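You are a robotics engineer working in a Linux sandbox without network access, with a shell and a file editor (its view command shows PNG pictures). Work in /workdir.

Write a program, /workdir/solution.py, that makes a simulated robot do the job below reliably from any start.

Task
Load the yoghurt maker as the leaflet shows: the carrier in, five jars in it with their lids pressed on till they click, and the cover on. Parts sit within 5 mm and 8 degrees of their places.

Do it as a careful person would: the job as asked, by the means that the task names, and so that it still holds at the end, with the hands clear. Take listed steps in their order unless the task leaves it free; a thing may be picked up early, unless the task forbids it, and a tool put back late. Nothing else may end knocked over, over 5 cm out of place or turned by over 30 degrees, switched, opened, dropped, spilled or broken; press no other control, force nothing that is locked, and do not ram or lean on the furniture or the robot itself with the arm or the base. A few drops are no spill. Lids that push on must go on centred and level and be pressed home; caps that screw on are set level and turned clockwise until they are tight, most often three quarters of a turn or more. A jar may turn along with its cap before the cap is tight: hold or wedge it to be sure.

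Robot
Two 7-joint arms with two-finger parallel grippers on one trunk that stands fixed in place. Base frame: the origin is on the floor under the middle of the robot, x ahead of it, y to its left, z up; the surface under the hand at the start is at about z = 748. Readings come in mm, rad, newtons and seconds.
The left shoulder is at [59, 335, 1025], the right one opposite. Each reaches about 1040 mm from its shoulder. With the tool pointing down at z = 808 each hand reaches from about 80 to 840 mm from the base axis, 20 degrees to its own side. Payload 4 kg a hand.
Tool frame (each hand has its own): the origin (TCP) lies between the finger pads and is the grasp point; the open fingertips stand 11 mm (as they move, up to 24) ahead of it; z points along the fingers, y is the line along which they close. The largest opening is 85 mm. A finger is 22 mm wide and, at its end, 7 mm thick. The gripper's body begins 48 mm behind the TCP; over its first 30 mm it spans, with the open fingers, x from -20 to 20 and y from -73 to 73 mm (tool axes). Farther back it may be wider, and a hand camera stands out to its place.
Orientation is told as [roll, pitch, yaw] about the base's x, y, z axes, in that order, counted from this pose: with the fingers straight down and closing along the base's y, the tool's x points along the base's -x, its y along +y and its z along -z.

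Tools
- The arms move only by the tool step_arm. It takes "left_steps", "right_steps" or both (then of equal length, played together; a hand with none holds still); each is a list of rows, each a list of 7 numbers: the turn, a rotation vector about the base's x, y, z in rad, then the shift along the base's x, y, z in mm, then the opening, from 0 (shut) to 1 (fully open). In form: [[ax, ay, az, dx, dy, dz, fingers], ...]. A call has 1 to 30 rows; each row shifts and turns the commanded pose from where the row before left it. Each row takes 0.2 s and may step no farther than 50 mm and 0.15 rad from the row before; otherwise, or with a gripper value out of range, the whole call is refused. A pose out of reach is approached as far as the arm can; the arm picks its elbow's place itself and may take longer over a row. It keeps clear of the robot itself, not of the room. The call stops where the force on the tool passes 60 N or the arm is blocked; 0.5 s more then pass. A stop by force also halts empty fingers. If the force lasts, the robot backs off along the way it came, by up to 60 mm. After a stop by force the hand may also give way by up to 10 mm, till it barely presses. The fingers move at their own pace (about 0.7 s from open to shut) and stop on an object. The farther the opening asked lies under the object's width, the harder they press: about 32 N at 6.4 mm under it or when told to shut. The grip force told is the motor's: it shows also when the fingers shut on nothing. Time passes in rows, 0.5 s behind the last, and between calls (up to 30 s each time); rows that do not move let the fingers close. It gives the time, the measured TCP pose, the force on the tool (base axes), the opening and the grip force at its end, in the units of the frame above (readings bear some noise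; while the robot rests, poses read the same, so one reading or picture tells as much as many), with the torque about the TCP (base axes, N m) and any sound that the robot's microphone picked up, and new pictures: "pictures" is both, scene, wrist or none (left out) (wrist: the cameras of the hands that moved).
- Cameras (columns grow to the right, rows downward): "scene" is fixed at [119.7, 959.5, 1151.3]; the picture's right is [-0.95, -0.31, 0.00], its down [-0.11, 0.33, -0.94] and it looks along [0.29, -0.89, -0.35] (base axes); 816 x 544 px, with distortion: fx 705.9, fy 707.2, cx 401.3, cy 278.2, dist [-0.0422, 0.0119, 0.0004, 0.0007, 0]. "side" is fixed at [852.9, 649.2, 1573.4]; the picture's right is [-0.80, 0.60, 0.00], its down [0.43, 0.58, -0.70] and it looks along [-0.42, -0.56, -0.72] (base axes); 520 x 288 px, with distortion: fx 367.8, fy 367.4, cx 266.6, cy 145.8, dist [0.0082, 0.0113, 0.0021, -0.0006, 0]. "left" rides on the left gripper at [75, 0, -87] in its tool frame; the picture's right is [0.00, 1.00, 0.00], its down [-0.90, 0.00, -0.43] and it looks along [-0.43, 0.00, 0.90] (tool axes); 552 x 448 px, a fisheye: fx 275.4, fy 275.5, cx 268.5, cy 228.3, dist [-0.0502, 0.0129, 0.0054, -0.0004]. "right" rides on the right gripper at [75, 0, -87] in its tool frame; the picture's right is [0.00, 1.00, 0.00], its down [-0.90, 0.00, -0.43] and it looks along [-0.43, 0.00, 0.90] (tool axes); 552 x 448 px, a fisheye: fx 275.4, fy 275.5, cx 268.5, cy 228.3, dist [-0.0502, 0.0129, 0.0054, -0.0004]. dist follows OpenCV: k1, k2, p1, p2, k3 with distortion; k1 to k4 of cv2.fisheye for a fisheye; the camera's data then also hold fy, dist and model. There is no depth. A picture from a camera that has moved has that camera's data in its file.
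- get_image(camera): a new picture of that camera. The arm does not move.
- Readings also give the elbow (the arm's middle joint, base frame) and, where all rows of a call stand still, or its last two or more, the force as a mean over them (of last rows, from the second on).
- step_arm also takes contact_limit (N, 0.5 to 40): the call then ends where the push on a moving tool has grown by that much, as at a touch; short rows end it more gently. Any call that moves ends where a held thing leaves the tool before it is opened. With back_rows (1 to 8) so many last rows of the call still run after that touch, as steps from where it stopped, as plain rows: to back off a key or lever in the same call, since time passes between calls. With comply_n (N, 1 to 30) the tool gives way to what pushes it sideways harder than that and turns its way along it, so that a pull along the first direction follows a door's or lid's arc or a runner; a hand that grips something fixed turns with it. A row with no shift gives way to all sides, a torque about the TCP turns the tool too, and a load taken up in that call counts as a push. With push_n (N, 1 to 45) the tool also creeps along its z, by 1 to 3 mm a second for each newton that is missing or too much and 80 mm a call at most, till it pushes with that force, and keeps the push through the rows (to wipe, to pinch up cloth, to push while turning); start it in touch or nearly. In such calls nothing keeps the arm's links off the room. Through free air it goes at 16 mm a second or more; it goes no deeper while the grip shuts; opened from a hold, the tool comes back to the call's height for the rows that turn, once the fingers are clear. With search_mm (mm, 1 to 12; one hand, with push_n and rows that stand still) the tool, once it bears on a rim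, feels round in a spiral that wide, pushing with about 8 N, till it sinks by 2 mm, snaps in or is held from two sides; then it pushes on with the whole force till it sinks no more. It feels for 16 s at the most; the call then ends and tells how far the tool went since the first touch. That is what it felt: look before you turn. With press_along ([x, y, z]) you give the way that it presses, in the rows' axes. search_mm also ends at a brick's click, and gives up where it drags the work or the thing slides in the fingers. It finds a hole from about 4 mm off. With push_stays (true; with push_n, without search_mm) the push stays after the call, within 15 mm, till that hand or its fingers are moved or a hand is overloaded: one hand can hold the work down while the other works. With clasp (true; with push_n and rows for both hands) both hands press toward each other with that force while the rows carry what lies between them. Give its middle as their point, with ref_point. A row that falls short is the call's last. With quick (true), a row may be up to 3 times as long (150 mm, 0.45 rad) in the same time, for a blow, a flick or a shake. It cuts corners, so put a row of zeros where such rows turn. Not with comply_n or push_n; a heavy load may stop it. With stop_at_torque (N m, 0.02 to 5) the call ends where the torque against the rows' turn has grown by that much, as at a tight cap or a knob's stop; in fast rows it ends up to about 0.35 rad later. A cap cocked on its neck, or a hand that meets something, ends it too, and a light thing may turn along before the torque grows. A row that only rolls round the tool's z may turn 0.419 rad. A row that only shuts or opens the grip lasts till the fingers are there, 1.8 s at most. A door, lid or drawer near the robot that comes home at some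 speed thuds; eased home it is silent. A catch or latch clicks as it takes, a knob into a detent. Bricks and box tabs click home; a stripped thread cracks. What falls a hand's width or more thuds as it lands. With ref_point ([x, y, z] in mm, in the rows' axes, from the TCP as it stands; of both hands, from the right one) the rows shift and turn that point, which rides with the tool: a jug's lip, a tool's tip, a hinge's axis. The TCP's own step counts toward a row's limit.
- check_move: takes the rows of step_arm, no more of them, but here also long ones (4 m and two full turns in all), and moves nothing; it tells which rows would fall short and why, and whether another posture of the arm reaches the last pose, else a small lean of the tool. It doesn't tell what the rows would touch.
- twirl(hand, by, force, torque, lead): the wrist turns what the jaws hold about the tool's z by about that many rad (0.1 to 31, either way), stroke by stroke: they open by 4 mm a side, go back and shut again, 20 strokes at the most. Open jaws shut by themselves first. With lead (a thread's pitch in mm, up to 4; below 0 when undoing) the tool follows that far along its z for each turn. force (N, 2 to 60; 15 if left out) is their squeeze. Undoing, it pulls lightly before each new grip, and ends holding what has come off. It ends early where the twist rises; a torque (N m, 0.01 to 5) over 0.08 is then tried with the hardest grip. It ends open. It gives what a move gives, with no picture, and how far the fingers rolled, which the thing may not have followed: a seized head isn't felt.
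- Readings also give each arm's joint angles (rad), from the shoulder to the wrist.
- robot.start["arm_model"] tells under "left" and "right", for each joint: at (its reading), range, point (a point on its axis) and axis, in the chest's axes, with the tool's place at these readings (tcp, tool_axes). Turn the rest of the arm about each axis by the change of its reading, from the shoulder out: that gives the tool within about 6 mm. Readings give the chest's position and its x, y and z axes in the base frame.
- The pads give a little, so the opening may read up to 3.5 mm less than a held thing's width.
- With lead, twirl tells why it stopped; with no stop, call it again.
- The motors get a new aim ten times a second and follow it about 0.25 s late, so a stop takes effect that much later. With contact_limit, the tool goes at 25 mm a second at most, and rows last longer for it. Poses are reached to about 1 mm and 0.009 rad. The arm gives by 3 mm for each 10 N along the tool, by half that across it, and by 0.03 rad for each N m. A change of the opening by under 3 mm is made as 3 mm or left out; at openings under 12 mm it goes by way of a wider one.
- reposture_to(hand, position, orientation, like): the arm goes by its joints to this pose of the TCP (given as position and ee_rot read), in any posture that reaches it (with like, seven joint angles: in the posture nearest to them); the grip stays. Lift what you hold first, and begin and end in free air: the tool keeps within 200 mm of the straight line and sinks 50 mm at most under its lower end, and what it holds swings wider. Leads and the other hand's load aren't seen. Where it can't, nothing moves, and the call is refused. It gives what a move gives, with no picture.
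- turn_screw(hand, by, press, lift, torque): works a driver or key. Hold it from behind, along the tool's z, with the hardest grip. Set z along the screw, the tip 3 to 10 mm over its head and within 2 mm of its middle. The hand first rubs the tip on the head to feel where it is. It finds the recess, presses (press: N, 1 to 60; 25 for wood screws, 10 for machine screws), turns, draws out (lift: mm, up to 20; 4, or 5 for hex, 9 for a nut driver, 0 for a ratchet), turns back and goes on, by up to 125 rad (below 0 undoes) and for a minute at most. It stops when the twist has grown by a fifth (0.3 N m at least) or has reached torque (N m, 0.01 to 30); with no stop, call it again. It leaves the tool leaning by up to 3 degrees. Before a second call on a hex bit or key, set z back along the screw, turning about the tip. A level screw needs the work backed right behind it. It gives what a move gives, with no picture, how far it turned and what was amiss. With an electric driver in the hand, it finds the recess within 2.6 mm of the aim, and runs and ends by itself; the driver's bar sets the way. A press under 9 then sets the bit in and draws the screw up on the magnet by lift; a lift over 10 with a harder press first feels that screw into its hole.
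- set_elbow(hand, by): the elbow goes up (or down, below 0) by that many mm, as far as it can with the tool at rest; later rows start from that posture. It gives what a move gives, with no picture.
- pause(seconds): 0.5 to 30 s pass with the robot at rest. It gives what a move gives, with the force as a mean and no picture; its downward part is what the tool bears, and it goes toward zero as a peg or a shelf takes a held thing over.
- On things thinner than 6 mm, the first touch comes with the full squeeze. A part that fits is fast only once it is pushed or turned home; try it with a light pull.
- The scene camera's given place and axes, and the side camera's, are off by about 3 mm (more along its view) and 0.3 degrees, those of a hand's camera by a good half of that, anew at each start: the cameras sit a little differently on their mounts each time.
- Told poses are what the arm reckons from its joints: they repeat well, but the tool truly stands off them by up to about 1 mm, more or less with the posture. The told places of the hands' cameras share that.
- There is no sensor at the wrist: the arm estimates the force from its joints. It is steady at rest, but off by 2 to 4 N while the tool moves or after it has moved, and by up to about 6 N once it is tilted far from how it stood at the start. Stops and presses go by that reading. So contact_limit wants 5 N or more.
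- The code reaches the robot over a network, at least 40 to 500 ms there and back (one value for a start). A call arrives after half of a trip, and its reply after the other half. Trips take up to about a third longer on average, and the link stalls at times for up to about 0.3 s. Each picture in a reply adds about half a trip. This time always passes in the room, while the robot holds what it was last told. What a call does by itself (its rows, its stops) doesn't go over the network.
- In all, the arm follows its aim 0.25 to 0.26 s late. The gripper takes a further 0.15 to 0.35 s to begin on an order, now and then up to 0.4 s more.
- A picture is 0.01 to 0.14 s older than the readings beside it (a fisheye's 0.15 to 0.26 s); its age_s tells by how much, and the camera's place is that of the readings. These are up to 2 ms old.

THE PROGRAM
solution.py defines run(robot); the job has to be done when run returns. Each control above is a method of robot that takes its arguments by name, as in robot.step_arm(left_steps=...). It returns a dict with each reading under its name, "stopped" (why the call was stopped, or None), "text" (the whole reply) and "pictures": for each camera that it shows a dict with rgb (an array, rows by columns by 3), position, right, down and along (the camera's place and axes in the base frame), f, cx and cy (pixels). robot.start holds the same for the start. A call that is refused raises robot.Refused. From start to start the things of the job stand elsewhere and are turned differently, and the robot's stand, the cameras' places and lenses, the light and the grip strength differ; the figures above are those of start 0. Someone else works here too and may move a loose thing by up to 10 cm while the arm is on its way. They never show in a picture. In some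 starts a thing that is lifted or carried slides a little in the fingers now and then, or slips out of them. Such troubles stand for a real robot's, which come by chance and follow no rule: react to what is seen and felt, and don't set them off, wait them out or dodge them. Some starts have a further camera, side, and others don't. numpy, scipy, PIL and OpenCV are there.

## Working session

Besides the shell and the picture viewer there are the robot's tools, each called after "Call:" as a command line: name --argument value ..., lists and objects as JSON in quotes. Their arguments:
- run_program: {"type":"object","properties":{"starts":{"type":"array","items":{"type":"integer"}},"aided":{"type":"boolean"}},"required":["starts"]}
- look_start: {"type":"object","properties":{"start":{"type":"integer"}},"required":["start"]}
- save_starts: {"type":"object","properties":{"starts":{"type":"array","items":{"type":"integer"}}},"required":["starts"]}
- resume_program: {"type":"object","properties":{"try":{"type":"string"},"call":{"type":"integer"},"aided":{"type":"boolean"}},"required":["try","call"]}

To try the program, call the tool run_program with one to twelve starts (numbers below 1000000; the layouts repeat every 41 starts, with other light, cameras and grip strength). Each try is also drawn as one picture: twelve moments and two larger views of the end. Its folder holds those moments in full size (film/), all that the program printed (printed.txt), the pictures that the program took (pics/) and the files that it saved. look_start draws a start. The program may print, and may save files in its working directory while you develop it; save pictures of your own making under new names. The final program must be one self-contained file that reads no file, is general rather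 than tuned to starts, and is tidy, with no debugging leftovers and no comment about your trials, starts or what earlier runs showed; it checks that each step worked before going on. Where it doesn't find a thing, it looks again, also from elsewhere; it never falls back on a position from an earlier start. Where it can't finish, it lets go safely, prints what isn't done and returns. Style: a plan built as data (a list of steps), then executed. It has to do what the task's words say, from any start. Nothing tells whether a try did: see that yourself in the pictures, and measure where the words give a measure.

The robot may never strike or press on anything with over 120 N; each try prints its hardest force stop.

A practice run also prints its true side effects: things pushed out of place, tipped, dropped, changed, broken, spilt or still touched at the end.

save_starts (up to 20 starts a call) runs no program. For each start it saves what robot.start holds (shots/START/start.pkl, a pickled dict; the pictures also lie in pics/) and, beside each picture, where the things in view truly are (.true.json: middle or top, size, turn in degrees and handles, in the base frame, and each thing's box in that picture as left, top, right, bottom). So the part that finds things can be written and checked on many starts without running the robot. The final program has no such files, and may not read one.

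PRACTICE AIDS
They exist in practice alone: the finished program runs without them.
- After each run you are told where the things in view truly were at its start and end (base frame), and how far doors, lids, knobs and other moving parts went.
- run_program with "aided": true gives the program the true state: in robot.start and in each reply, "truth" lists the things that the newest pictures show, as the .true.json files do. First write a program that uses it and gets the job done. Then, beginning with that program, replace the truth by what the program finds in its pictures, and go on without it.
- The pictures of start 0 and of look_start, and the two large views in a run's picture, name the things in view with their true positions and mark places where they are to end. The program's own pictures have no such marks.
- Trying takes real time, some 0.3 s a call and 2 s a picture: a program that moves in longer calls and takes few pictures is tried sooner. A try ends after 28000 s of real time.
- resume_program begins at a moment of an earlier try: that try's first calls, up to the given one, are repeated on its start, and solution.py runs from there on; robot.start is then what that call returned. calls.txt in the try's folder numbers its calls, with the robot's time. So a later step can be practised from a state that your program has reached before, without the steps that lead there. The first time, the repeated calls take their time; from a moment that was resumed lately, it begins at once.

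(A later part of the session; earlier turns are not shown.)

```bash
cd /workdir && cat dev/p4_task.py
```

```text
# ---------------------------------------------------------------- choosing grips

LEANS = np.radians([10, 18, 26, 32, 38])
LEVELLING_LEANS = np.radians([-34, -22, -10, 10, 18, 26, 38, 50])  # to set a tilted thing level
RAISING_LEANS = np.radians([62, 70, -42, -48])                     # to stand a lying jar up
TURNING_LEANS = np.radians([90, -90])                              # to lay it another way round
LAYING_YAWS = np.radians([0, 70, -70])                             # where its mouth then points
LOOKING_LEANS = np.radians([0, 15, 30, 45])
HEADINGS = np.radians(np.arange(0, 360, 12))
AMPLE = 14.0                    # room beyond this counts for nothing
TAKE_SLACK, GIVE_SLACK = 16, 9  # how much wider than the thing the fingers open


@dataclass
class Transfer:
    """How an arm takes a thing, and how it gives it up."""
    arm: Arm
    thing: Thing
    goal: Thing
    lean: float
    take: float
    give: float
    merit: float

    def taking(self):
        return grip_pose(self.thing, self.take, self.lean)

    def giving(self):
        return grip_pose(self.goal, self.give, self.lean)


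def room(points, things, board):
    """How much room these points of a hand have; below 0 where they hit something."""
    floor = np.where(inside(board, points) > -4, BOARD, TABLE)
    if np.min(points[:, 2] - floor) < 1:
        return -1.0
    leaflet = np.min((points[:, 2] - TABLE) / 2 - behind(board, points))
    return min(clearance(points, things), leaflet + 5, AMPLE)


def best_transfer(arms, leans, thing, takes, goal, gives):
    """The best of the transfers that two tables of merit, by arm, lean and heading, allow."""
    takes, gives = takes[..., :, None], gives[..., None, :]
    merit = np.minimum(takes, gives)
    if thing.kind == "carrier":
        holes_match = np.abs(wrap(HEADINGS[:, None] - HEADINGS, HOLE_PITCH)) < 0.01
        merit = np.where(holes_match, merit, -np.inf)
    odd_lean = np.abs(leans - LEANS[1])[:, None, None]
    liking = merit + 10 * (merit > 1) + 0.1 * (takes + gives) - 5 * odd_lean
    arm, lean, take, give = best = np.unravel_index(liking.argmax(), liking.shape)
    return Transfer(arms[arm], thing, goal, leans[lean], *HEADINGS[[take, give]], merit[best])


# ---------------------------------------------------------------- the job

COUNT = {"carrier": 1, "cover": 1, "jar": 5, "lid": 5}
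RESTS_ON = {"carrier": "base", "jar": "carrier", "lid": "jar", "cover": "base"}
# Where the left hand looks from, in a first round and a second; the right one mirrors it.
STATIONS = [[(380, 450), (380, 130), (600, 130), (600, 450)],
            [(680, 290), (490, 290), (300, 600), (520, 620), (490, 0)]]
SIDES = np.radians([180, 135, 90, 45, 20, -20, -45, -90, -135, 0])  # of the base, to look at
# How far off its aim, along the hand's heading and across it, a thing is tried in its place.
NUDGES = np.array([(0, 0, 0), (3, 0, 0), (-3, 0, 0), (0, 2.5, 0), (0, -2.5, 0),
                   (6, 0, 0), (-6, 0, 0)])


class Job:
    """What is known of the things on the table, and the skills that load them."""

    def __init__(self, robot):
        self.arms = [Arm(robot, hand) for hand in HANDS]
        self.board = None
        self.loose = []         # things that are still to be loaded
        self.parts = {}         # the base and what is in it, by kind and number
        self.order = None       # the carrier's holes, the farthest first
        self.oriented = False   # whether the base's label was seen where the base now stands
        self.taken = None       # the latest transfer
        self.failures = 0       # how often the present step has failed

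    @property
    def base(self):
        return self.parts["base", 0]

    def things(self):
        return self.loose + list(self.parts.values())

    def small_things(self):
        return [thing for thing in self.things() if not thing.wide]

    def missing(self, kind):
        return COUNT[kind] - sum(thing.kind == kind for thing in self.things())

    def keep_above(self):
        """Has the hands travel high enough for the things as they now stand."""
        for arm in self.arms:
            arm.altitude = max(TRAVEL, *(thing.top + 18 for thing in self.things()))

    def use(self, arm):
        """Gives this arm the table to itself."""
        for other in self.arms:
            if other is not arm:
                other.rest()
        return arm

    def rest(self):
        self.use(None)

    def in_machine(self, thing):
        return apart(thing.middle, self.base.foot) < self.base.radius

    def awkward(self, thing):
        """Whether it is tilted, or stands so near the board's edge that it may be."""
        return thing.tilt > 0.01 or on_edge(thing, self.board)

    def under(self, kind, number):
        return self.parts[RESTS_ON[kind], number if kind == "lid" else 0]

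    def goal(self, kind, number):
        """Where this thing belongs, going by what it is to rest on."""
        under = self.under(kind, number)
        place = under.holes()[self.order[number]] if kind == "jar" else under.foot
        return Thing(kind, at_height(place, self.base.foot[2] + SEAT[kind]), yaw=self.base.yaw)

    # ------------------------------------------------------------ looking

    def survey(self, thorough=False):
        """Finds the base and the loose things; looks from further places where some are missing."""
        self.rest()
        views = []
        for stations in STATIONS:
            for arm in self.arms:
                poses = [Pose(np.array([x, arm.side * y, 1040.0]), attitude(0, radians(8)))
                         for x, y in stations]
                views += self.use(arm).scan([pose for pose in poses if arm.ease(pose) > 0])
            if self.take_stock(views) and not thorough:
                break
        if not self.parts:
            raise Surprise("the base is not in sight")
        fallen = [thing for kind in filter(self.missing, COUNT)
                  for thing in find_fallen(kind, views, self.board, self.things())]
        self.loose += fallen
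        self.keep_above()
        for thing in fallen:
            with suppress(Surprise):
                self.examine(thing)
        if not self.oriented:
            self.orient()

    def take_stock(self, views):
        """Notes what these views show; tells whether that is all there should be."""
        self.board = find_board(views)
        self.loose = [thing for thing in self.loose if self.in_machine(thing) and thing.misses < 2]
        for base in find("base", 1, views, self.board, []):
            shift = base.foot - self.parts.setdefault(("base", 0), base).foot
            if np.linalg.norm(shift) > 6:
                self.oriented = False
                for thing in self.things():
                    thing.foot = thing.foot + shift
        if not self.parts:
            return False
        views = [view.without(self.small_things()) for view in views]
        for kind in filter(self.missing, COUNT):
            self.loose += find(kind, self.missing(kind), views, self.board, self.things())
        return not any(map(self.missing, COUNT))

    def view_of(self, points, normals, eyes):
        """A list with the best view of this surface from one of the places, if there is any."""
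        options = []
        for eye, arm, heading, lean in product(eyes, self.arms, HEADINGS[::2], LOOKING_LEANS):
            pose = arm.aloft(arm.pose_with_eye(eye, attitude(heading, lean)))
            if arm.ease(pose) > 2 and room(pose.world(hand_points(OPEN)), [], self.board) >= AMPLE:
                squarely = np.sum(unit(pose.world(arm.mount) - points) * normals, -1).clip(0, 0.5)
                shown = 2 * np.mean(squarely * arm.would_see(pose, points))
                handy = min(arm.ease(pose), 30) / 400 - arm.resting / 10
                options.append((shown + handy, arm, pose))
        if not options:
            return []
        _, arm, pose = max(options, key=lambda option: option[0])
        try:
            self.use(arm).set_gap(OPEN)
            arm.travel(pose)
        except Surprise:
            arm.rest()
            return []
        return [arm.look()]

    def orient(self):
        """Looks at the base's wall from one side after another, till its label shows."""
        base, views, yaw = self.base, [], None
        jars = [thing for thing in self.loose if thing.kind == "jar"]
        for side in SIDES:
            outward = bearing(side + np.radians(np.arange(-40, 41, 8)))
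            eyes = [base.at(200) + radius * bearing(side + aside)
                    for radius in (170, 215, 260) for aside in np.radians([0, 25, -25, 50, -50])]
            wall = base.at(30) + base.radius * outward
            views += [view.without(jars) for view in self.view_of(wall, outward, eyes)]
            yaw = label_yaw(base, views)
            if yaw is not None:
                break
        if yaw is None:
            raise Surprise("the base's label is not in sight")
        foot, by = base.foot, wrap(yaw - base.yaw)
        for thing in filter(self.in_machine, self.things()):
            thing.foot, thing.yaw = foot + turn(by * UP) @ (thing.foot - foot), thing.yaw + by
        if len(self.parts) == 1:
            self.order = np.argsort([-hole[0] for hole in base.holes()])
        self.oriented = True

    def confirm(self, thing, view, within):
        """Puts the thing where the view shows it, which has to be near where it was expected."""
        top = thing.at(thing.shape.outline[2])[2]
        nearer = [other for other in self.small_things()
                  if other is not thing and other.top > top + 1]
        seen = fit(thing, [view.without(nearer)], LEVEL if thing.wide else SHIFTING)
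        if seen.support < SEEN_AGAIN or np.linalg.norm(seen.foot - thing.foot) > within:
            thing.misses += 1
            raise Surprise(f"the {thing.kind} is not where it was")
        thing.foot = at_height(seen.foot, thing.foot[2])
        if thing.kind == "carrier":
            thing.yaw = seen.yaw
        return seen

    def examine(self, thing):
        """Learns from close views how a jar or lid stands, leans or lies, or that it is gone."""
        if thing.wide:
            return
        eyes = at_height(thing.middle, 990) + 110 * bearing(np.radians([90, 0, -90, 180]))
        around = circle(thing.middle, UP, 45, 12)
        views = [view for eye in eyes for view in self.view_of(around, UP, [eye])]
        seen = settled(tumbled(thing, views), views, self.board)
        if seen.support < SEEN:
            self.loose.remove(thing)
            raise Surprise(f"the {thing.kind} is not where it was")
        thing.foot, thing.axis, thing.yaw = seen.foot, seen.axis, azimuth(seen.axis)

    # ------------------------------------------------------------ planning

    def holds(self, thing, leans, gone=None):
        """The merit of holding the thing where it is, by arm, lean and heading; good above 0."""
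        near = [other for other in self.things()
                if other is not gone and 10 < apart(other.middle, thing.middle) < 400]
        hand = np.concatenate([hand_points(round(thing.shape.width + slack))
                               for slack in (0, TAKE_SLACK)])
        table = np.full((len(self.arms), len(leans), len(HEADINGS)), -np.inf)
        for (i, lean), (j, heading) in product(enumerate(leans), enumerate(HEADINGS)):
            pose = grip_pose(thing, heading, lean)
            poses = [pose, pose.shifted((TRAVEL + SAG - thing.bottom) * UP)]
            if self.in_machine(thing):      # there the camera has to get above it as well
                above = at_height(thing.foot - pose.axes @ CAMERA, TRAVEL + 15)
                poses.append(Pose(above, pose.axes))
            ease = np.array([min(map(arm.ease, poses)) for arm in self.arms])
            if ease.max() > 0:
                free = room(pose.world(hand), near, self.board)
                table[:, i, j] = np.minimum(ease, free) + ease / 50
        if self.failures > 1:       # a new attempt is to favour other grips
            chance = np.random.default_rng(self.failures)
            table *= chance.uniform(0.5, 1, (len(self.arms), 1, len(HEADINGS)))
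        return table

    def spots(self, thing):
        """Free places on the board for the thing, the nearest first."""
        grid = np.array(list(product(range(-120, 121, 40), range(-360, 361, 60), [0])))
        others = [other for other in self.things() if other is not thing]
        free = [Thing(thing.kind, place)
                for place in self.board.foot + grid @ turn(self.board.yaw * UP).T
                if inside(self.board, place) > thing.radius
                and all(apart(place, o.middle) > thing.radius + o.radius + 20 for o in others)]
        return sorted(free, key=lambda spot: apart(spot.foot, thing.middle))

    def direct(self, thing, goal, gives, gone=None):
        """The best transfer of an upright thing straight to the goal, given the holds there."""
        return best_transfer(self.arms, LEANS, thing, self.holds(thing, LEANS, gone), goal, gives)

    def choose(self, goal):
        """The best way to bring a loose thing to the goal; it may first have to stand elsewhere."""
        gives = self.holds(goal, LEANS)
        for _ in range(4):
            waiting = [thing for thing in self.loose if thing.kind == goal.kind]
            waiting = [thing for thing in waiting if self.in_machine(thing)] or waiting
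            if not waiting:
                raise Surprise(f"no {goal.kind} is in sight")
            transfers = [self.direct(thing, goal, gives)
                         for thing in waiting if not self.awkward(thing)]
            if any(transfer.merit > 2 for transfer in transfers):
                return max(transfers, key=lambda transfer: transfer.merit)
            waiting.sort(key=lambda thing: thing.tilt)
            if not any(self.make_way(thing, goal, gives) for thing in waiting):
                break
        raise Surprise(f"there is no way to hold the {goal.kind}")

    def make_way(self, thing, goal, gives):
        """Moves the thing to a free place from which it can go on; tells whether it could."""
        def to_goal(spot):
            return self.direct(spot, goal, gives, thing).merit

        def to_stand(spot):
            return self.holds(spot, RAISING_LEANS, thing).max()

        if self.awkward(thing):
            self.examine(thing)
        spots, ways = self.spots(thing), []
        if not thing.lying:
            ways += [(LEVELLING_LEANS if thing.tilt > 0.1 else LEANS, spots, to_goal)]
        if thing.kind == "jar" and thing.tilt > radians(25):
            laid = [laid_jar(spot.foot, yaw) for spot in spots for yaw in LAYING_YAWS
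                    if inside(self.board, spot.foot) > 70]
            ways += [(RAISING_LEANS, spots, to_goal), (TURNING_LEANS, laid, to_stand)]
        return any(self.shift(thing, *way) for way in ways)

    def shift(self, thing, leans, spots, onward):
        """Moves the thing to a spot with a good merit for going on; tells whether it could."""
        takes, options = self.holds(thing, leans), []
        for spot in spots if takes.max() > 0.5 else []:
            gives = self.holds(spot, leans, thing)
            transfer = best_transfer(self.arms, leans, thing, takes, spot, gives)
            merit = min(transfer.merit, onward(spot))
            options.append((merit, transfer))
            if merit > max(min(takes.max(), 9) - len(options) / 4, 0.5):
                break
        merit, transfer = max(options, key=lambda option: option[0], default=(0, None))
        if merit > 0.5:
            self.rest()
            self.take(transfer)
            if not self.set_down(transfer.arm, transfer.giving(), transfer.goal):
                raise Surprise(f"something is in the way of the {thing.kind}")
        return merit > 0.5

    # ------------------------------------------------------------ handling

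    def take(self, transfer):
        """Grips the thing and lifts it."""
        arm, thing, width = self.use(transfer.arm), transfer.thing, transfer.thing.shape.width
        across = transfer.taking().axes[:, 1]
        way = unit(UP - across[2] * across)
        way *= (arm.altitude - thing.bottom - thing.shape.tips + 4) / way[2]
        arm.set_gap(OPEN)
        arm.travel(transfer.taking().shifted(way))
        self.confirm(thing, arm.look(), 15)
        arm.set_gap(width + TAKE_SLACK)
        arm.move(transfer.taking().shifted(way))
        if arm.feel(transfer.taking().place - arm.pose.place, 10, 5) > 3:
            raise Surprise(f"something is in the way of the {thing.kind}")
        self.confirm(thing, arm.look(), 7)
        arm.move(transfer.taking())
        arm.set_gap(0)
        if abs(arm.gap - width) > 4:
            arm.set_gap(min(max(arm.gap, width) + TAKE_SLACK, OPEN))
            raise Surprise(f"the fingers did not get the {thing.kind}")
        self.loose.remove(thing)
        self.taken = transfer
        centring = (arm.pose.place - transfer.taking().place) @ across
        arm.load = replace(thing, foot=thing.foot + centring * across)
        arm.rise()

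    def let_go(self, arm, thing):
        """Opens the fingers and leaves the held thing, which is now as given."""
        arm.load = None
        self.loose.append(thing)
        self.keep_above()
        arm.set_gap(thing.shape.width + GIVE_SLACK)
        arm.rise()

    def set_down(self, arm, pose, spot):
        """Puts the held thing on this place; tells whether it was free."""
        arm.travel(pose)
        free = arm.lower(spot.foot, 24)
        if free:
            foot = at_height(arm.load.foot, spot.foot[2])
            self.let_go(arm, replace(spot, foot=foot, yaw=arm.load.yaw))
        return free

    def seat(self, transfer):
        """Lowers the held thing into its place, feeling round for it where it sits on a rim."""
        arm, goal, pose = transfer.arm, transfer.goal, transfer.giving()
        arm.travel(pose)
        aims = goal.foot + NUDGES @ turn(heading_of(pose.axes) * UP).T
        if not any(arm.lower(aim, RIM[goal.kind]) for aim in aims):
            raise Surprise(f"the {goal.kind} does not go into its place")

    def press(self, arm, lid, axes):
        """Presses the lid with shut fingers; tells whether it clicked."""
        edge = np.array([-11, 0, fingertip(0)])
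        top = at_height(lid.foot, lid.top)
        arm.set_gap(0)
        arm.travel(Pose(top - axes @ edge, axes))
        arm.feel(top - 5 * UP - arm.pose.world(edge), 7, 2)
        inward = unit(at_height(arm.shoulder - top, 0))
        for force in (24, 30, 38):
            if "snap" not in arm.heard:
                arm.step([STILL] * 5, push_n=force, press_along=unit(inward / 4 - UP).tolist())
        arm.rise()
        return "snap" in arm.heard

    def verify(self, placed, goal, view):
        """Checks that the thing sits at its goal; the carrier closely, as the jars go by it."""
        seen = self.confirm(placed, view, 12)
        off = apart(seen.foot, goal.foot) + HOLE_RING * abs(placed.yaw - goal.yaw)
        limit = 2.5 if goal.kind == "carrier" and self.failures < 3 else 4
        if off > limit or abs(seen.foot[2] - goal.foot[2]) > 4:
            raise Surprise(f"the {goal.kind} sits askew")

    def load(self, kind, number):
        """Brings one thing to its place and checks that it sits there."""
        transfer = self.choose(self.goal(kind, number))
        arm, axes = transfer.arm, transfer.giving().axes
        self.rest()
        self.confirm(self.under(kind, number), arm.look_down(transfer.goal.foot, axes), 10)
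        transfer.goal = goal = self.goal(kind, number)
        self.take(transfer)
        arm.heard = ""
        self.seat(transfer)
        placed = replace(goal)
        self.let_go(arm, placed)
        self.verify(placed, goal, arm.look_down(goal.foot, axes))
        if kind == "lid" and not self.press(arm, placed, axes):
            raise Surprise("the lid does not click")
        self.loose.remove(placed)
        self.parts[kind, number] = placed

    def ways_back(self, transfer):
        """Poses and places to put the held thing down: where it came from, then free places."""
        yield transfer.taking(), transfer.thing
        for spot in self.spots(transfer.thing)[::3]:
            merits = self.holds(spot, [transfer.lean])[self.arms.index(transfer.arm), 0]
            if merits.max() > 2:
                yield grip_pose(spot, HEADINGS[merits.argmax()], transfer.lean), spot

    def free_hands(self):
        """Puts down what a hand holds, and takes the hands away."""
        if self.taken and self.taken.arm.load:
            if not any(self.set_down(self.taken.arm, *way) for way in self.ways_back(self.taken)):
                raise Surprise(f"there is no place to put the {self.taken.thing.kind} down")
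        self.rest()

    def recover(self):
        """Gets ready for a new attempt at a step."""
        self.free_hands()
        self.survey(thorough=self.failures > 2)


# ---------------------------------------------------------------- the plan

PLAN = [
    ("find the things", Job.survey, ()),
    ("carrier in", Job.load, ("carrier", 0)),
    *[(f"jar {number + 1} in", Job.load, ("jar", number)) for number in range(5)],
    *[(f"lid {number + 1} pressed on", Job.load, ("lid", number)) for number in range(5)],
    ("cover on", Job.load, ("cover", 0)),
]
LAST_STEP = ("hands clear", Job.free_hands, ())     # taken even where the plan breaks off
ATTEMPTS = 6


def perform(robot, job, name, action, arguments):
    """Attempts a step till it works; tells whether it did."""
    job.failures = 0
    while job.failures < ATTEMPTS:
        try:
            if job.failures:
                job.recover()
            action(job, *arguments)
            return True
        except (Surprise, robot.Refused) as why:
            print(f"{name}: {why}")
            job.failures += 1
    return False


def run(robot):
    job, undone = Job(robot), list(PLAN)
    while undone and perform(robot, job, *undone[0]):
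        del undone[0]
    if not perform(robot, job, *LAST_STEP):
        undone.append(LAST_STEP)
    if undone:
        print("Not done:", "; ".join(name for name, *_ in undone))
```

```bash
cd /workdir && sed -n 95,170p dev/p2_vision.py; cat dev/show.py dev/ev.py /tmp/turn.py dev/dbg.py; cat /tmp/ed.py; ls dev; ls runs | tail -40
```

```text
def bore(centre, axis, eye, count=40):
    """Points round the opening that a hole of the carrier shows to the eye."""
    rim = circle(centre, axis, HOLE_RADIUS, count)
    wall_shows = np.sum((eye - rim) * (rim - centre), -1) < 0
    return rim + np.where(wall_shows, 0, SHAPES["carrier"].outline[2])[:, None] * axis


def contours(thing, eye):
    """What a thing shows of itself, as (points, layer, sense).

    The sense is 1 where the layer is high inside the contour, -1 outside it and 0 on it.
    """
    if thing.kind == "board":
        corners = np.array([(1, 1), (-1, 1), (-1, -1), (1, -1), (1, 1)]) * BOARD_SIZE / 2
        rim = polyline(np.column_stack([corners, np.zeros(5)]), 160)
        return [(thing.foot + rim @ turn(thing.yaw * UP).T, "yellow", 1)]
    outline = silhouette(thing, *thing.shape.outline, eye, 120 if thing.wide else 64)
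    found = [(outline, thing.shape.colour, 1)]
    if thing.kind == "carrier":
        level = upright_to(thing.axis)
        found += [(bore(thing.foot + level @ (hole - thing.foot), thing.axis, eye), "purple", -1)
                  for hole in thing.holes()]
    if thing.kind == "cover":
        found.append((circle(thing.at(COVER_RIM[1]), thing.axis, COVER_RIM[0], 120), "purple", 0))
    return found


TAPS = np.arange(-6, 7) / 2      # of the filters that answer to a step and to a thin line
STEP = -TAPS * np.exp(-TAPS ** 2 / 3)
STEP /= STEP[:6].sum()
RIDGE = np.exp(-TAPS ** 2 / 2) - np.exp(-TAPS ** 2 / 2).mean()
RIDGE /= RIDGE.clip(0).sum()


def edges(view, layer, points, sense, reach):
    """Looks across a contour for its edge, so many pixels to either side.

    Gives for each point its outward normal, the edge's offset and strength (0 to 1), and the
    length of contour that the point stands for (0 where it is hidden).
    """
    pixels = view.project(points)
    tangent = (np.roll(pixels, -1, 0) - np.roll(pixels, 1, 0)) / 2
    normals = unit(tangent[:, ::-1] * [1, -1])
    normals *= np.sign(np.sum(normals * (pixels - pixels.mean(0))))
    steps = np.arange(-2 * reach - 9, 2 * reach + 10) / 2
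    probes = pixels[:, None] + steps[:, None] * normals[:, None]
    kernel = sense * STEP if sense else 2 * RIDGE
    response = ndimage.correlate1d(view.read(layer, probes), kernel, axis=1)
    length = np.linalg.norm(tangent, axis=1) * np.isfinite(response[:, len(steps) // 2])
    response = np.nan_to_num(response).clip(0)
    sharpness = response
    if sense:       # the layer tells which edge is meant, the plain colours where exactly it lies
        response = ndimage.maximum_filter1d(response, 5, axis=1)
        sharpness = np.linalg.norm(ndimage.correlate1d(view.colours(probes), STEP, axis=1), axis=-1)
    before, here, after = sharpness[:, 7:-9], sharpness[:, 8:-8], sharpness[:, 9:-7]
    response, steps = response[:, 8:-8], steps[8:-8]
    merit = ((here >= before) & (here >= after)) * np.sqrt(here) * response.clip(0, 0.5)
    best = np.arange(len(points)), np.argmax(merit * np.exp(-0.5 * (steps / reach) ** 2), 1)
    between = (before - after)[best] / (2 * np.minimum((before - 2 * here + after)[best], -1e-6))
    strength = np.clip((response[best] - 0.04) / 0.2, 0, 1) * (merit[best] > 0)
    return normals, steps[best[1]] + 0.5 * between.clip(-0.5, 0.5), strength, length


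def misfit(thing, view, contour, reach):
    """What edges() finds, with how each point's pixel follows shifts and turns of the thing."""
    points, layer, sense = contour
    normals, offsets, strengths, lengths = edges(view, layer, points, sense, reach)
    swings = np.cross(np.eye(3)[:, None], points - thing.middle) / 100
    nudges = np.concatenate([np.broadcast_to(np.eye(3)[:, None], swings.shape), swings])
    slopes = np.sum((view.project(points + nudges) - view.project(points)) * normals, -1)
    return slopes.T * [1, 1, 1, 100, 100, 100], offsets, strengths, lengths


# How far each of x, y, z and the turns about them may be off before a fit; 0 holds it fixed.
SHIFTING = (30, 30, 0, 0, 0, 0)
SLIDING = (30, 30, 0, 0, 0, 0.3)
from ev import *
def view_of(e): return mkview(e,e['mount'] if e['mount'] is not None else CAMERA)
def things_of(e): return [Thing(**d) for d in e['things']]+([Thing(**e['load'])] if e['load'] else [])
if __name__=='__main__':
    run=sys.argv[1]; E=entries(run if '/' in run else 'runs/'+run); ims=[]; names=[]
    for i in map(int,sys.argv[2:]):
        e=E[i]; v=view_of(e); z=2 if len(sys.argv)<7 else 1
        im=draw(v,[t for t in things_of(e) if apart(t.middle,v.eye)<200] if not os.environ.get('PLAIN') else [],z=z)
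        if not os.environ.get('PLAIN'):
            c,_=cv2.findContours(cv2.resize(v.clear,None,fx=z,fy=z),cv2.RETR_LIST,cv2.CHAIN_APPROX_NONE); cv2.drawContours(im,c,-1,(255,0,0),1)
        ims.append(im); names.append(f"{i} {e['note'][-40:]}")
    mont(ims,names,2 if len(ims)<5 else 3,'v/s.png',0.75 if z==2 and len(ims)>1 else 1)
import sys,pickle,numpy as np,cv2,os,time,warnings; sys.path.insert(0,'/workdir/dev'); os.chdir('/workdir')
import types
M=types.ModuleType('sol'); sys.modules['sol']=M
src=''.join(open(f'dev/{p}').read() for p in ('p1_geom.py','p2_vision.py','p3_motion.py','p4_task.py') if os.path.exists(f'dev/{p}'))
exec(compile(src,'sol','exec'),M.__dict__)
globals().update({k:v for k,v in M.__dict__.items() if not k.startswith('__')})
from mont import mont
from data import entries,rgb
def toolof(st,h): return Pose(np.array(st[h+'_position']),Rotation.from_euler('xyz',st[h+'_ee_rot']).as_matrix()@np.diag([-1.,1,-1]))
def mkview(e,mount=CAMERA):
    im=rgb(e); v=View(dict(e['pic'],rgb=im),toolof(e['state'],e['cam']),e['state'][e['cam']+'_finger_gap'],mount); v.im=im; v.e=e; return v
def kind_of(t):
    for k in SHAPES:
        if t['name'].endswith(k): return k
def truths(E):
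    T={}
    for e in E:
        for t in e['truth'] or []:
            if kind_of(t): T[(t['name'],tuple(np.round(np.array(t['centre'])/20)))]=t
    return list(T.values())
HEIGHT=dict(base=58,carrier=50,jar=68,lid=15,cover=81)
def centre(t): return t.at(HEIGHT[t.kind]/2)
def draw(v,things,z=3,box=None,shows=None):
    im=cv2.resize(v.im,None,fx=z,fy=z,interpolation=cv2.INTER_CUBIC)
    for t in things:
        for P,_,s in (shows or contours)(t,v.eye):
            for p in (v.project(P)+.5)*z-.5: cv2.circle(im,tuple(int(round(x)) for x in p),1,(0,255,0),-1)
    if box is not None:
        u,w=((v.project(box[0])+.5)*z).astype(int); b=box[1]*z
        im=np.pad(im,((b,b),(b,b),(0,0)))[max(w,0):max(w,0)+2*b,max(u,0):max(u,0)+2*b]
        im=np.pad(im,((0,2*b-im.shape[0]),(0,2*b-im.shape[1]),(0,0)))
    return im
def mounts(E):
    out={}
    for h in HANDS:
        e=[e for e in E if e['cam']==h and e['note']=='survey'][:4]
        out[h]=camera_mount([dict(x['pic'],rgb=rgb(x)) for x in e],toolof(e[-1]['state'],h))
    return out

_shift=Job.shift; _n=[]
def _s(self,thing,leans,spots,onward):
    if leans is RAISING_LEANS and not _n: _n.append(1); return False
    if leans is TURNING_LEANS: spots=[s for s in spots if abs(wrap(s.yaw-thing.yaw))>.8]
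    return _shift(self,thing,leans,spots,onward)
Job.shift=_s
def _lying(job):
    _log('STEP lying #0')
    goal=job.goal('jar',0); gives=job.holds(goal,LEANS)
    for _ in range(3):
        L=[t for t in job.loose if t.kind=='jar' and t.lying]
        if not L: return
        if not job.make_way(L[0],goal,gives): raise Surprise('no way')
PLAN[2:]=[('lying',_lying,())]


# ---- development wrapper ----
import pickle, sys, time, traceback
_H=dict(base=58,carrier=50,jar=68,lid=15,cover=81)
_out=open('dev.txt','w')
def _log(*a): print(*a,file=_out,flush=True)
def _f(v,n=1): return '['+' '.join(f'{x:.{n}f}' for x in np.ravel(v))+']'
class _Rec:
    def __init__(s,r):
        s._r=r; s.start=r.start; s.Refused=r.Refused; s.log=[]; s.n=0; s.truth=[]; s.job=None
        s.state={k:v for k,v in r.start.items() if k not in('pictures','truth','arm_model','text')}; s._pics(r.start)
    def _pics(s,r):
        for c,p in (r.get('pictures') or {}).items():
            s.truth=r.get('truth') or []
            arm=[a for a in s.job.arms if a.hand==c] if s.job else []
            stack=[f.name for f in traceback.extract_stack() if not f.name.startswith('_')][-6:]
            s.log.append(dict(cam=c,pic={k:v for k,v in p.items() if k!='rgb'},state=dict(s.state),truth=s.truth,note='/'.join(stack),call=s.n,
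                mount=arm[0].mount if arm else None, load=dict(vars(arm[0].load)) if arm and arm[0].load else None,
                things=[dict(vars(t)) for t in s.job.things()] if s.job else []))
    def __getattr__(s,name):
        f=getattr(s._r,name)
        def _call(*a,**k):
            r=f(*a,**k); s.n+=1
            if 'left_position' in r:
                s.state={k:v for k,v in r.items() if k not in('pictures','truth','text')}
                h='left' if 'left_steps' in k or k.get('hand')=='left' else 'right'
                o={a:b for a,b in k.items() if a in('contact_limit','push_n','search_mm')}
                st=(r['stopped'] or '').replace('the force on the tool changed by as much as was asked','CONTACT').split('; the commanded')[0]
                _log(f"    #{s.n} t{r['clock']:.0f} {name[:4]} {h[0]} n{len(k.get(h+'_steps',[]))} {o or ''} {_f(r[h+'_position'])} F{_f(r[h+'_ft_force'],0)} gap {r[h+'_finger_gap']} q{_f(r[h+'_joint angles'])} {st} {r.get('heard','')}")
            s._pics(r); return r
        return _call
def _err(t,truth):
    c=t.at(_H[t.kind]/2); T=[x for x in truth if x['name'].endswith(t.kind)]
    if not T: return 'no truth'
    x=min(T,key=lambda x:np.linalg.norm(c-x['centre']))
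    s=f"err {_f(c-x['centre'])} tilt {np.degrees(t.tilt):.0f}/{x['tilt']}"
    if t.kind=='carrier': s+=f" yaw {np.degrees(wrap(t.yaw-radians(x['yaw']-90),HOLE_PITCH)):.1f}"
    if t.kind=='base': s+=f" yaw {np.degrees(wrap(t.yaw-radians(x['yaw']-90))):.1f}"
    return s
_run=run
def run(robot):
    R=_Rec(robot)
    def hook(cls,name,pre=None,post=None):
        f=getattr(cls,name)
        def _g(*a,**k):
            if pre: pre(*a)
            try: r=f(*a,**k)
            except Surprise as e:
                _log(f'  !! {name}: {e}'); raise
            if post: post(r,*a)
            return r
        setattr(cls,name,_g); return _g
    hook(Job,'__init__',post=lambda r,j,*a:setattr(R,'job',j))
    def stock(r,j,*a):
        T=[t for e in R.log[-18:] for t in e['truth']]
        for t in j.things(): _log(f'  stock {t.kind} {_f(t.foot,0)} s{t.support:.2f}',_err(t,T))
    hook(Job,'take_stock',post=stock)
    hook(Job,'take',pre=lambda j,t:_log(f' take {t.thing.kind} {t.arm.hand} lean {np.degrees(t.lean):.0f} take {np.degrees(wrap(t.take+t.thing.yaw)):.0f} give {np.degrees(wrap(t.give+t.goal.yaw)):.0f} merit {t.merit:.1f} from {_f(t.thing.foot,0)} to {_f(t.goal.foot,0)}'))
    hook(Job,'examine',post=lambda r,j,t:_log('  examined',t.kind,_f(t.axis,2),_err(t,R.truth)))
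    hook(Job,'orient',post=lambda r,j:_log('  label',_err(j.base,[t for e in R.log[-3:] for t in e['truth']])))
    hook(Arm,'slide',post=lambda r,a:_log(f'  slide {r:.1f}'))
    hook(Job,'let_go',pre=lambda j,a,t:_log('  let go at',_f(a.load.foot)))
    for n in('seat','press','set_down','free_hands','load','recover'): hook(Job,n,pre=lambda *a,n=n:_log(' '+n))
    g=globals(); f0=g['fit']
    def _fit(thing,views,*a,**k):
        r=f0(thing,views,*a,**k); who=sys._getframe(1).f_code.co_name
        if who in vars(Job) or who in vars(Arm): _log(f"  fit {who}<{sys._getframe(2).f_code.co_name} {thing.kind} pic{len(R.log)-1} s{r.support:.2f} moved {_f(r.foot-thing.foot)}",_err(r,R.truth))
        return r
    g['fit']=_fit
    def looked(v,arm):
        if arm.load: _log(f'  inhand pic{len(R.log)-1} {arm.load.kind}',_err(arm.load,R.truth))
    hook(Arm,'look',post=looked); hook(Arm,'move'); hook(Arm,'note')
    for i,(name,action,args) in enumerate(PLAN):
        def _act(j,*a,name=name,action=action):
            _log('STEP',name,f'#{R.n}'); action(j,*a)
        PLAN[i]=(name,_act,args)
    try: _run(R)
    finally: pickle.dump(R.log,open('log.pkl','wb'))
def sub(f, pairs):
    s=open(f).read()
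    for a,b in pairs:
        assert s.count(a)==1,(f,s.count(a),a)
        s=s.replace(a,b)
    open(f,'w').write(s)

sub('dev/p1_geom.py',[
('''SEAT = {"carrier": 42, "jar": 22, "lid": 81, "cover": 50}   # heights above the base's foot
RIM = {"carrier": 16, "jar": 23, "lid": 9, "cover": 8}      # how much higher a thing sits that misses
''','''SEAT = {"carrier": 42, "jar": 22, "lid": 81, "cover": 50}   # heights above the base's foot
RIM = {"carrier": 16, "jar": 23, "lid": 9, "cover": 8}      # how much higher it sits if it misses
'''),
('''TABLE, BOARD = 748.0, 760.0
HANDS = ("left", "right")
OPEN = 85
''','''TABLE, BOARD = 748.0, 760.0     # heights of the table's top, and of the board that lies on it
HANDS = ("left", "right")
OPEN = 85                       # the fingers' widest gap
'''),
('''class Shape:
    colour''','''class Shape:
    """How a kind of thing looks, and how it is held."""
    colour'''),
('''class Thing:
    kind: str
''','''class Thing:
    """A thing as it is thought to stand."""
    kind: str
'''),
('''        return min(self.foot[2], self.at(self.shape.solid[0][2])[2]) - self.radius * np.sin(self.tilt)
''','''        radius, _, top = self.shape.solid[0]
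        return min(self.foot[2], self.at(top)[2]) - radius * np.sin(self.tilt)
'''),
('''        return max(self.at(top)[2] + radius * np.sin(self.tilt) for radius, _, top in self.shape.solid)
''','''        return max(self.at(top)[2] + radius * np.sin(self.tilt)
                   for radius, _, top in self.shape.solid)
'''),
('''            distance = np.hypot(beside.clip(0), beyond.clip(0)) + np.maximum(beside, beyond).clip(None, 0)
            least = min(least, distance.min())
''','''            outside = np.hypot(beside.clip(0), beyond.clip(0))
            within = np.maximum(beside, beyond).clip(None, 0)
            least = min(least, np.min(outside + within))
'''),
('''class Pose:
    place''','''class Pose:
    """A frame: its origin, and its axes as columns."""
    place'''),
('''    return Pose(thing.at(height) - axes @ pinch, axes)
''','''    return Pose(thing.at(height) - axes @ pinch, axes)


'''),
])

sub('dev/p2_vision.py',[
('''pictures


class View:''','''pictures

class View:'''),
('''    def project(self, points):
''','''    def project(self, points):
        """The pixels at which the fisheye shows these points."""
'''),
('''TAPS = np.arange(-6, 7) / 2
''','''TAPS = np.arange(-6, 7) / 2      # of the filters that answer to a step and to a thin line
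'''),
('''    response = ndimage.correlate1d(view.read(layer, probes), sense * STEP if sense else 2 * RIDGE, axis=1)
''','''    kernel = sense * STEP if sense else 2 * RIDGE
    response = ndimage.correlate1d(view.read(layer, probes), kernel, axis=1)
'''),
('''        rows, offsets, weights, lengths = [], [], [], []
        for view in views:
            for points, layer, sense in shows(thing, view.eye):
                normals, offset, strength, length = edges(view, layer, points, sense, reach)
< truncated lines 298-331 >
...rengths, lengths


# How far each of x, y, z and'''),
('''AREA = np.stack(np.meshgrid(np.arange(210, 920, CELL), np.arange(-720, 820, CELL), indexing="ij"), -1)
''','''AREA = np.dstack(np.mgrid[210:920:CELL, -720:820:CELL])     # the part of the table that is searched
'''),
('''    return cv2.filter2D(np.float32(np.nan_to_num(image)), -1, kernel) / np.maximum(seen, 0.6 * kernel.sum())
''','''    total = cv2.filter2D(np.float32(np.nan_to_num(image)), -1, kernel)
    return total / np.maximum(seen, 0.6 * kernel.sum())
'''),
('''    """Places where the views look like a thing of this kind, so far above the board; the best first."""
''','''    """Places that look like a thing of this kind, so far above the board; the best first."""
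'''),
('''        pale = [v.read("pale", v.project(spots)) for v in views if (v.eye - spots[0]) @ toward > -40]
        pale = np.ravel(pale)[np.isfinite(np.ravel(pale))]
''','''        pale = np.ravel([view.read("pale", view.project(spots))
                         for view in views if (view.eye - spots[0]) @ toward > -40])
        pale = pale[np.isfinite(pale)]
'''),
('''    floors = [at_height(thing.middle, z) for z, may_be in ((BOARD, margin > -8), (TABLE, margin < 8)) if may_be]
''','''    floors = [at_height(thing.middle, z)
              for z, possible in ((BOARD, margin > -8), (TABLE, margin < 8)) if possible]
'''),
('''        lying = [fit(laid_jar(below, yaw), views, ROLLING, (6, 4, 3, 2)) for yaw in np.arange(4) * np.pi / 4]
''','''        lying = [fit(laid_jar(below, yaw), views, ROLLING, (6, 4, 3, 2))
                 for yaw in np.radians([0, 45, 90, 135])]
'''),
('''    candidates = [identify(kind, p, views, board) for p in likely_places(kind, views, 2 * count + 2)]
''','''    candidates = [identify(kind, place, views, board)
                  for place in likely_places(kind, views, 2 * count + 2)]
'''),
('''    return [np.cos(tilt) * UP + np.sin(tilt) * bearing(angle)
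            for tilt in np.radians(np.arange(0, most + 1, step))
            for angle in np.linspace(0, 2 * np.pi, round(360 * np.sin(tilt) / step) or 1, endpoint=False)]
''','''    rings = [circle(np.cos(tilt) * UP, UP, np.sin(tilt), round(360 * np.sin(tilt) / step) or 1)
             for tilt in np.radians(np.arange(0, most + 1, step))]
    return np.concatenate(rings)
'''),
('''    guesses = [Thing(kind, place) for lift in (15, 50, 90) for place in likely_places(kind, views, most, lift)]
''','''    guesses = [Thing(kind, place)
               for lift in (15, 50, 90) for place in likely_places(kind, views, most, lift)]
'''),
('''    fits = [thing for thing in fits if thing.support > SEEN and has_room(thing, (high - low) / 2 - 5)]
''','''    fits = [thing for thing in fits
            if thing.support > SEEN and has_room(thing, (high - low) / 2 - 5)]
'''),
('''    markers = [Thing("lid", tool.world(offset)) for offset in product((-3, 0, 3), (-3, 0, 3), (-5, 0, 5))]
    seen = best_of(fit(marker, [view], (5, 5, 5, 0, 0, 0), (5, 3, 2, 2), pads) for marker in markers)
''','''    offsets = product((-3, 0, 3), (-3, 0, 3), (-5, 0, 5))
    markers = [Thing("lid", tool.world(offset)) for offset in offsets]  # only their feet count
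    seen = best_of(fit(marker, [view], FLOATING, (5, 3, 2, 2), pads) for marker in markers)
'''),
('''SINKING = (1, 1, 5, 0, 0, 0)
''','''SINKING = (1, 1, 5, 0, 0, 0)
FLOATING = (5, 5, 5, 0, 0, 0)
'''),
])

sub('dev/p3_motion.py',[
('''    """Turns and shifts that lead from one pose to the other; the camera never swings round behind."""
''','''    """Turns and shifts from one pose to the other; the camera never swings round behind."""
'''),
('''    axes = Rotation.from_matrix([turn((headings[0] + share * swing) * UP) @ turn(share * tip) @ first
                                 for share in np.linspace(0, 1, count + 1)])
''','''    axes = Rotation.from_matrix([
        turn((headings[0] + share * swing) * UP) @ turn(share * tip) @ first
        for share in np.linspace(0, 1, count + 1)])
'''),
('''        chest = Pose(np.array(robot.start["chest position"]), np.transpose(robot.start["chest axes"]))
        self.shoulder = chest.world(robot.start["arm_model"][hand]["point"][1])
''','''        start = robot.start
        chest = Pose(np.array(start["chest position"]), np.transpose(start["chest axes"]))
        self.shoulder = chest.world(start["arm_model"][hand]["point"][1])
'''),
('''        self.note(robot.start)
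''','''        self.note(start)
'''),
('''        """Lowers the load onto this place; tells whether it is borne there, and not a rim higher."""
''','''        """Lowers the load onto this place; tells whether it is borne there, not a rim higher."""
'''),
('''        home = Pose(np.multiply(REST_PLACE, [1.0, self.side, 1.0]), attitude(self.side * REST_HEADING, 0))
''','''        home = Pose(np.multiply(REST_PLACE, [1.0, self.side, 1.0]),
                    attitude(self.side * REST_HEADING, 0))
'''),
('''WRIST = np.array([0.0, 0.0, -309.5])
''','''WRIST = np.array([0.0, 0.0, -309.5])    # in the tool's frame
'''),
('''    def rise(self):
''','''    def rise(self):
        """Goes straight up, where the hand or its load is too low to travel."""
'''),
])

sub('dev/p4_task.py',[
('''    liking = merit + 10 * (merit > 1) + 0.1 * (takes + gives) - 5 * np.abs(leans - LEANS[1])[:, None, None]
    arm, lean, take, give = best = np.unravel_index(liking.argmax(), liking.shape)
    return Transfer(arms[arm], thing, goal, leans[lean], HEADINGS[take], HEADINGS[give], merit[best])
''','''    odd_lean = np.abs(leans - LEANS[1])[:, None, None]
    liking = merit + 10 * (merit > 1) + 0.1 * (takes + gives) - 5 * odd_lean
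    arm, lean, take, give = best = np.unravel_index(liking.argmax(), liking.shape)
    return Transfer(arms[arm], thing, goal, leans[lean], *HEADINGS[[take, give]], merit[best])
'''),
('''STATIONS = [[(380, 450), (380, 130), (600, 130), (600, 450)],       # of the left hand, in two rounds
            [(680, 290), (490, 290), (300, 600), (520, 620), (490, 0)]]
SIDES = np.radians([180, 135, 90, 45, 20, -20, -45, -90, -135, 0])  # of the base, to look at
NUDGES = np.array([(0, 0, 0), (3, 0, 0), (-3, 0, 0), (0, 2.5, 0), (0, -2.5, 0), (6, 0, 0), (-6, 0, 0)])
''','''# Where the left hand looks from, in a first round and a second; the right one mirrors it.
STATIONS = [[(380, 450), (380, 130), (600, 130), (600, 450)],
            [(680, 290), (490, 290), (300, 600), (520, 620), (490, 0)]]
SIDES = np.radians([180, 135, 90, 45, 20, -20, -45, -90, -135, 0])  # of the base, to look at
# How far off its aim, along the hand's heading and across it, a thing is tried in its place.
NUDGES = np.array([(0, 0, 0), (3, 0, 0), (-3, 0, 0), (0, 2.5, 0), (0, -2.5, 0),
                   (6, 0, 0), (-6, 0, 0)])
'''),
('''    def use(self, arm):
''','''    def use(self, arm):
        """Gives this arm the table to itself."""
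'''),
('''        """A list with the best view of this surface from one of the places; empty if there is none."""
        options = []
        for eye, arm, heading, lean in product(eyes, self.arms, HEADINGS[::2], np.radians([0, 15, 30, 45])):
''','''        """A list with the best view of this surface from one of the places, if there is any."""
        options = []
        for eye, arm, heading, lean in product(eyes, self.arms, HEADINGS[::2], LOOKING_LEANS):
'''),
('''HEADINGS = np.radians(np.arange(0, 360, 12))
''','''LOOKING_LEANS = np.radians([0, 15, 30, 45])
HEADINGS = np.radians(np.arange(0, 360, 12))
'''),
('''                options.append((shown + min(arm.ease(pose), 30) / 400 - arm.resting / 10, arm, pose))
''','''                handy = min(arm.ease(pose), 30) / 400 - arm.resting / 10
                options.append((shown + handy, arm, pose))
'''),
('''            eyes = [base.at(200) + radius * bearing(side + aside)
                    for radius, aside in product((170, 215, 260), np.radians([0, 25, -25, 50, -50]))]
''','''            eyes = [base.at(200) + radius * bearing(side + aside)
                    for radius in (170, 215, 260) for aside in np.radians([0, 25, -25, 50, -50])]
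'''),
('''        """Puts the thing where the view shows it, which has to be near to where it was thought to be."""
''','''        """Puts the thing where the view shows it, which has to be near where it was expected."""
'''),
('''        nearer = [other for other in self.small_things() if other is not thing and other.top > top + 1]
''','''        nearer = [other for other in self.small_things()
                  if other is not thing and other.top > top + 1]
'''),
('''        """Learns from close views how a jar or lid stands, leans or lies, or that it is not there."""
''','''        """Learns from close views how a jar or lid stands, leans or lies, or that it is gone."""
'''),
('''        """The merit of holding the thing where it is, by arm, lean and heading; below 0 it won't do."""
        near = [t for t in self.things() if t is not gone and 10 < apart(t.middle, thing.middle) < 400]
        hand = np.concatenate([hand_points(round(thing.shape.width + slack)) for slack in (0, TAKE_SLACK)])
''','''        """The merit of holding the thing where it is, by arm, lean and heading; good above 0."""
        near = [other for other in self.things()
                if other is not gone and 10 < apart(other.middle, thing.middle) < 400]
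        hand = np.concatenate([hand_points(round(thing.shape.width + slack))
                               for slack in (0, TAKE_SLACK)])
'''),
('''                poses.append(Pose(at_height(thing.foot - pose.axes @ CAMERA, TRAVEL + 15), pose.axes))
''','''                above = at_height(thing.foot - pose.axes @ CAMERA, TRAVEL + 15)
                poses.append(Pose(above, pose.axes))
'''),
('''                table[:, i, j] = np.minimum(ease, room(pose.world(hand), near, self.board)) + ease / 50
''','''                free = room(pose.world(hand), near, self.board)
                table[:, i, j] = np.minimum(ease, free) + ease / 50
'''),
('''        free = [place for place in self.board.foot + grid @ turn(self.board.yaw * UP).T
                if inside(self.board, place) > thing.radius
                and all(apart(place, other.middle) > thing.radius + other.radius + 20 for other in others)]
        return [Thing(thing.kind, place) for place in sorted(free, key=lambda p: apart(p, thing.middle))]
''','''        free = [Thing(thing.kind, place)
                for place in self.board.foot + grid @ turn(self.board.yaw * UP).T
                if inside(self.board, place) > thing.radius
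                and all(apart(place, o.middle) > thing.radius + o.radius + 20 for o in others)]
        return sorted(free, key=lambda spot: apart(spot.foot, thing.middle))
'''),
('''            transfers = [best_transfer(self.arms, LEANS, thing, self.holds(thing, LEANS), goal, gives)
                         for thing in waiting if not self.awkward(thing)]
''','''            transfers = [self.direct(thing, goal, gives)
                         for thing in waiting if not self.awkward(thing)]
'''),
('''    def choose(self, goal):
''','''    def direct(self, thing, goal, gives, gone=None):
        """The best transfer of an upright thing straight to the goal, given the holds there."""
        return best_transfer(self.arms, LEANS, thing, self.holds(thing, LEANS, gone), goal, gives)

    def choose(self, goal):
'''),
('''        """Moves the thing to a free place from which it can go on to its goal; tells whether it could."""
''','''        """Moves the thing to a free place from which it can go on; tells whether it could."""
'''),
('''            return best_transfer(self.arms, LEANS, spot, self.holds(spot, LEANS, thing), goal, gives).merit
''','''            return self.direct(spot, goal, gives, thing).merit
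'''),
('''        spots = self.spots(thing)
        ways = [] if thing.lying else [(LEVELLING_LEANS if thing.tilt > 0.1 else LEANS, spots, to_goal)]
        if thing.kind == "jar" and thing.tilt > radians(25):
            laid = [laid_jar(spot.foot, 0.0) for spot in spots if inside(self.board, spot.foot) > 70]
''','''        spots, ways = self.spots(thing), []
        if not thing.lying:
            ways += [(LEVELLING_LEANS if thing.tilt > 0.1 else LEANS, spots, to_goal)]
        if thing.kind == "jar" and thing.tilt > radians(25):
            laid = [laid_jar(spot.foot, 0.0)
                    for spot in spots if inside(self.board, spot.foot) > 70]
'''),
('''        """Moves the thing to one of the spots with a good merit for going on; tells whether it could."""
''','''        """Moves the thing to a spot with a good merit for going on; tells whether it could."""
'''),
('''            transfer = best_transfer(self.arms, leans, thing, takes, spot, self.holds(spot, leans, thing))
            options.append((min(transfer.merit, onward(spot)), transfer))
            if options[-1][0] > min(takes.max(), 9) - len(options) / 4 and options[-1][0] > 0.5:
                break
''','''            gives = self.holds(spot, leans, thing)
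            transfer = best_transfer(self.arms, leans, thing, takes, spot, gives)
            merit = min(transfer.merit, onward(spot))
            options.append((merit, transfer))
            if merit > max(min(takes.max(), 9) - len(options) / 4, 0.5):
                break
'''),
('''            self.let_go(arm, replace(spot, foot=at_height(arm.load.foot, spot.foot[2]), yaw=arm.load.yaw))
''','''            foot = at_height(arm.load.foot, spot.foot[2])
            self.let_go(arm, replace(spot, foot=foot, yaw=arm.load.yaw))
'''),
('''            self.bias = np.random.default_rng(failures).uniform(0.5, 1, (len(self.arms), 1, len(HEADINGS)))
''','''            by_arm_and_heading = (len(self.arms), 1, len(HEADINGS))
            self.bias = np.random.default_rng(failures).uniform(0.5, 1, by_arm_and_heading)
'''),
])
acc.py
acc2.py
acc3.py
acc4.py
bak1
bak2
bak3
bak4
bak5
build.sh
cam.py
data.py
dbg.py
e1.py
e2.py
e3.py
e4.py
elb.py
ends.py
ev.py
inj.sh
inject.py
judge.py
mc.py
mc.txt
mc2.py
mc3.py
mont.py
mounts.pkl
p.sh
p1_geom.py
p2_vision.py
p3_motion.py
p4_task.py
prof.py
rec.py
show.py
slips.py
solution_018.py
solution_021.py
sum.py
t1.py
t10.py
t11.py
t12.py
t13.py
t14.py
t15.py
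t16.py
t17.py
t18.py
t19.py
t2.py
t20.py
t21.py
t22.py
t23.py
t24.py
t25.py
t26.py
t27.py
t28.py
t29.py
t3.py
t30.py
t31.py
t32.py
t33.py
t34.py
t4.py
t5.py
t6.py
t7.py
t8.py
t9.py
xlib.py
017_start85
017_start86
017_start87
017_start88
017_start89
018_start1001
018_start1005
018_start1009
018_start1013
018_start1017
018_start1021
018_start1026
018_start1030
018_start1034
018_start1038
018_start1043
018_start1048
019_start1021
019_start11
019_start17
019_start23
019_start3
019_start84
020_start21
021_start2050
021_start2052
021_start2053
021_start2054
021_start2056
021_start2057
021_start2058
021_start2060
021_start2061
021_start2062
021_start2064
021_start2087
022_start13
022_start33
022_start6
022_start9
```

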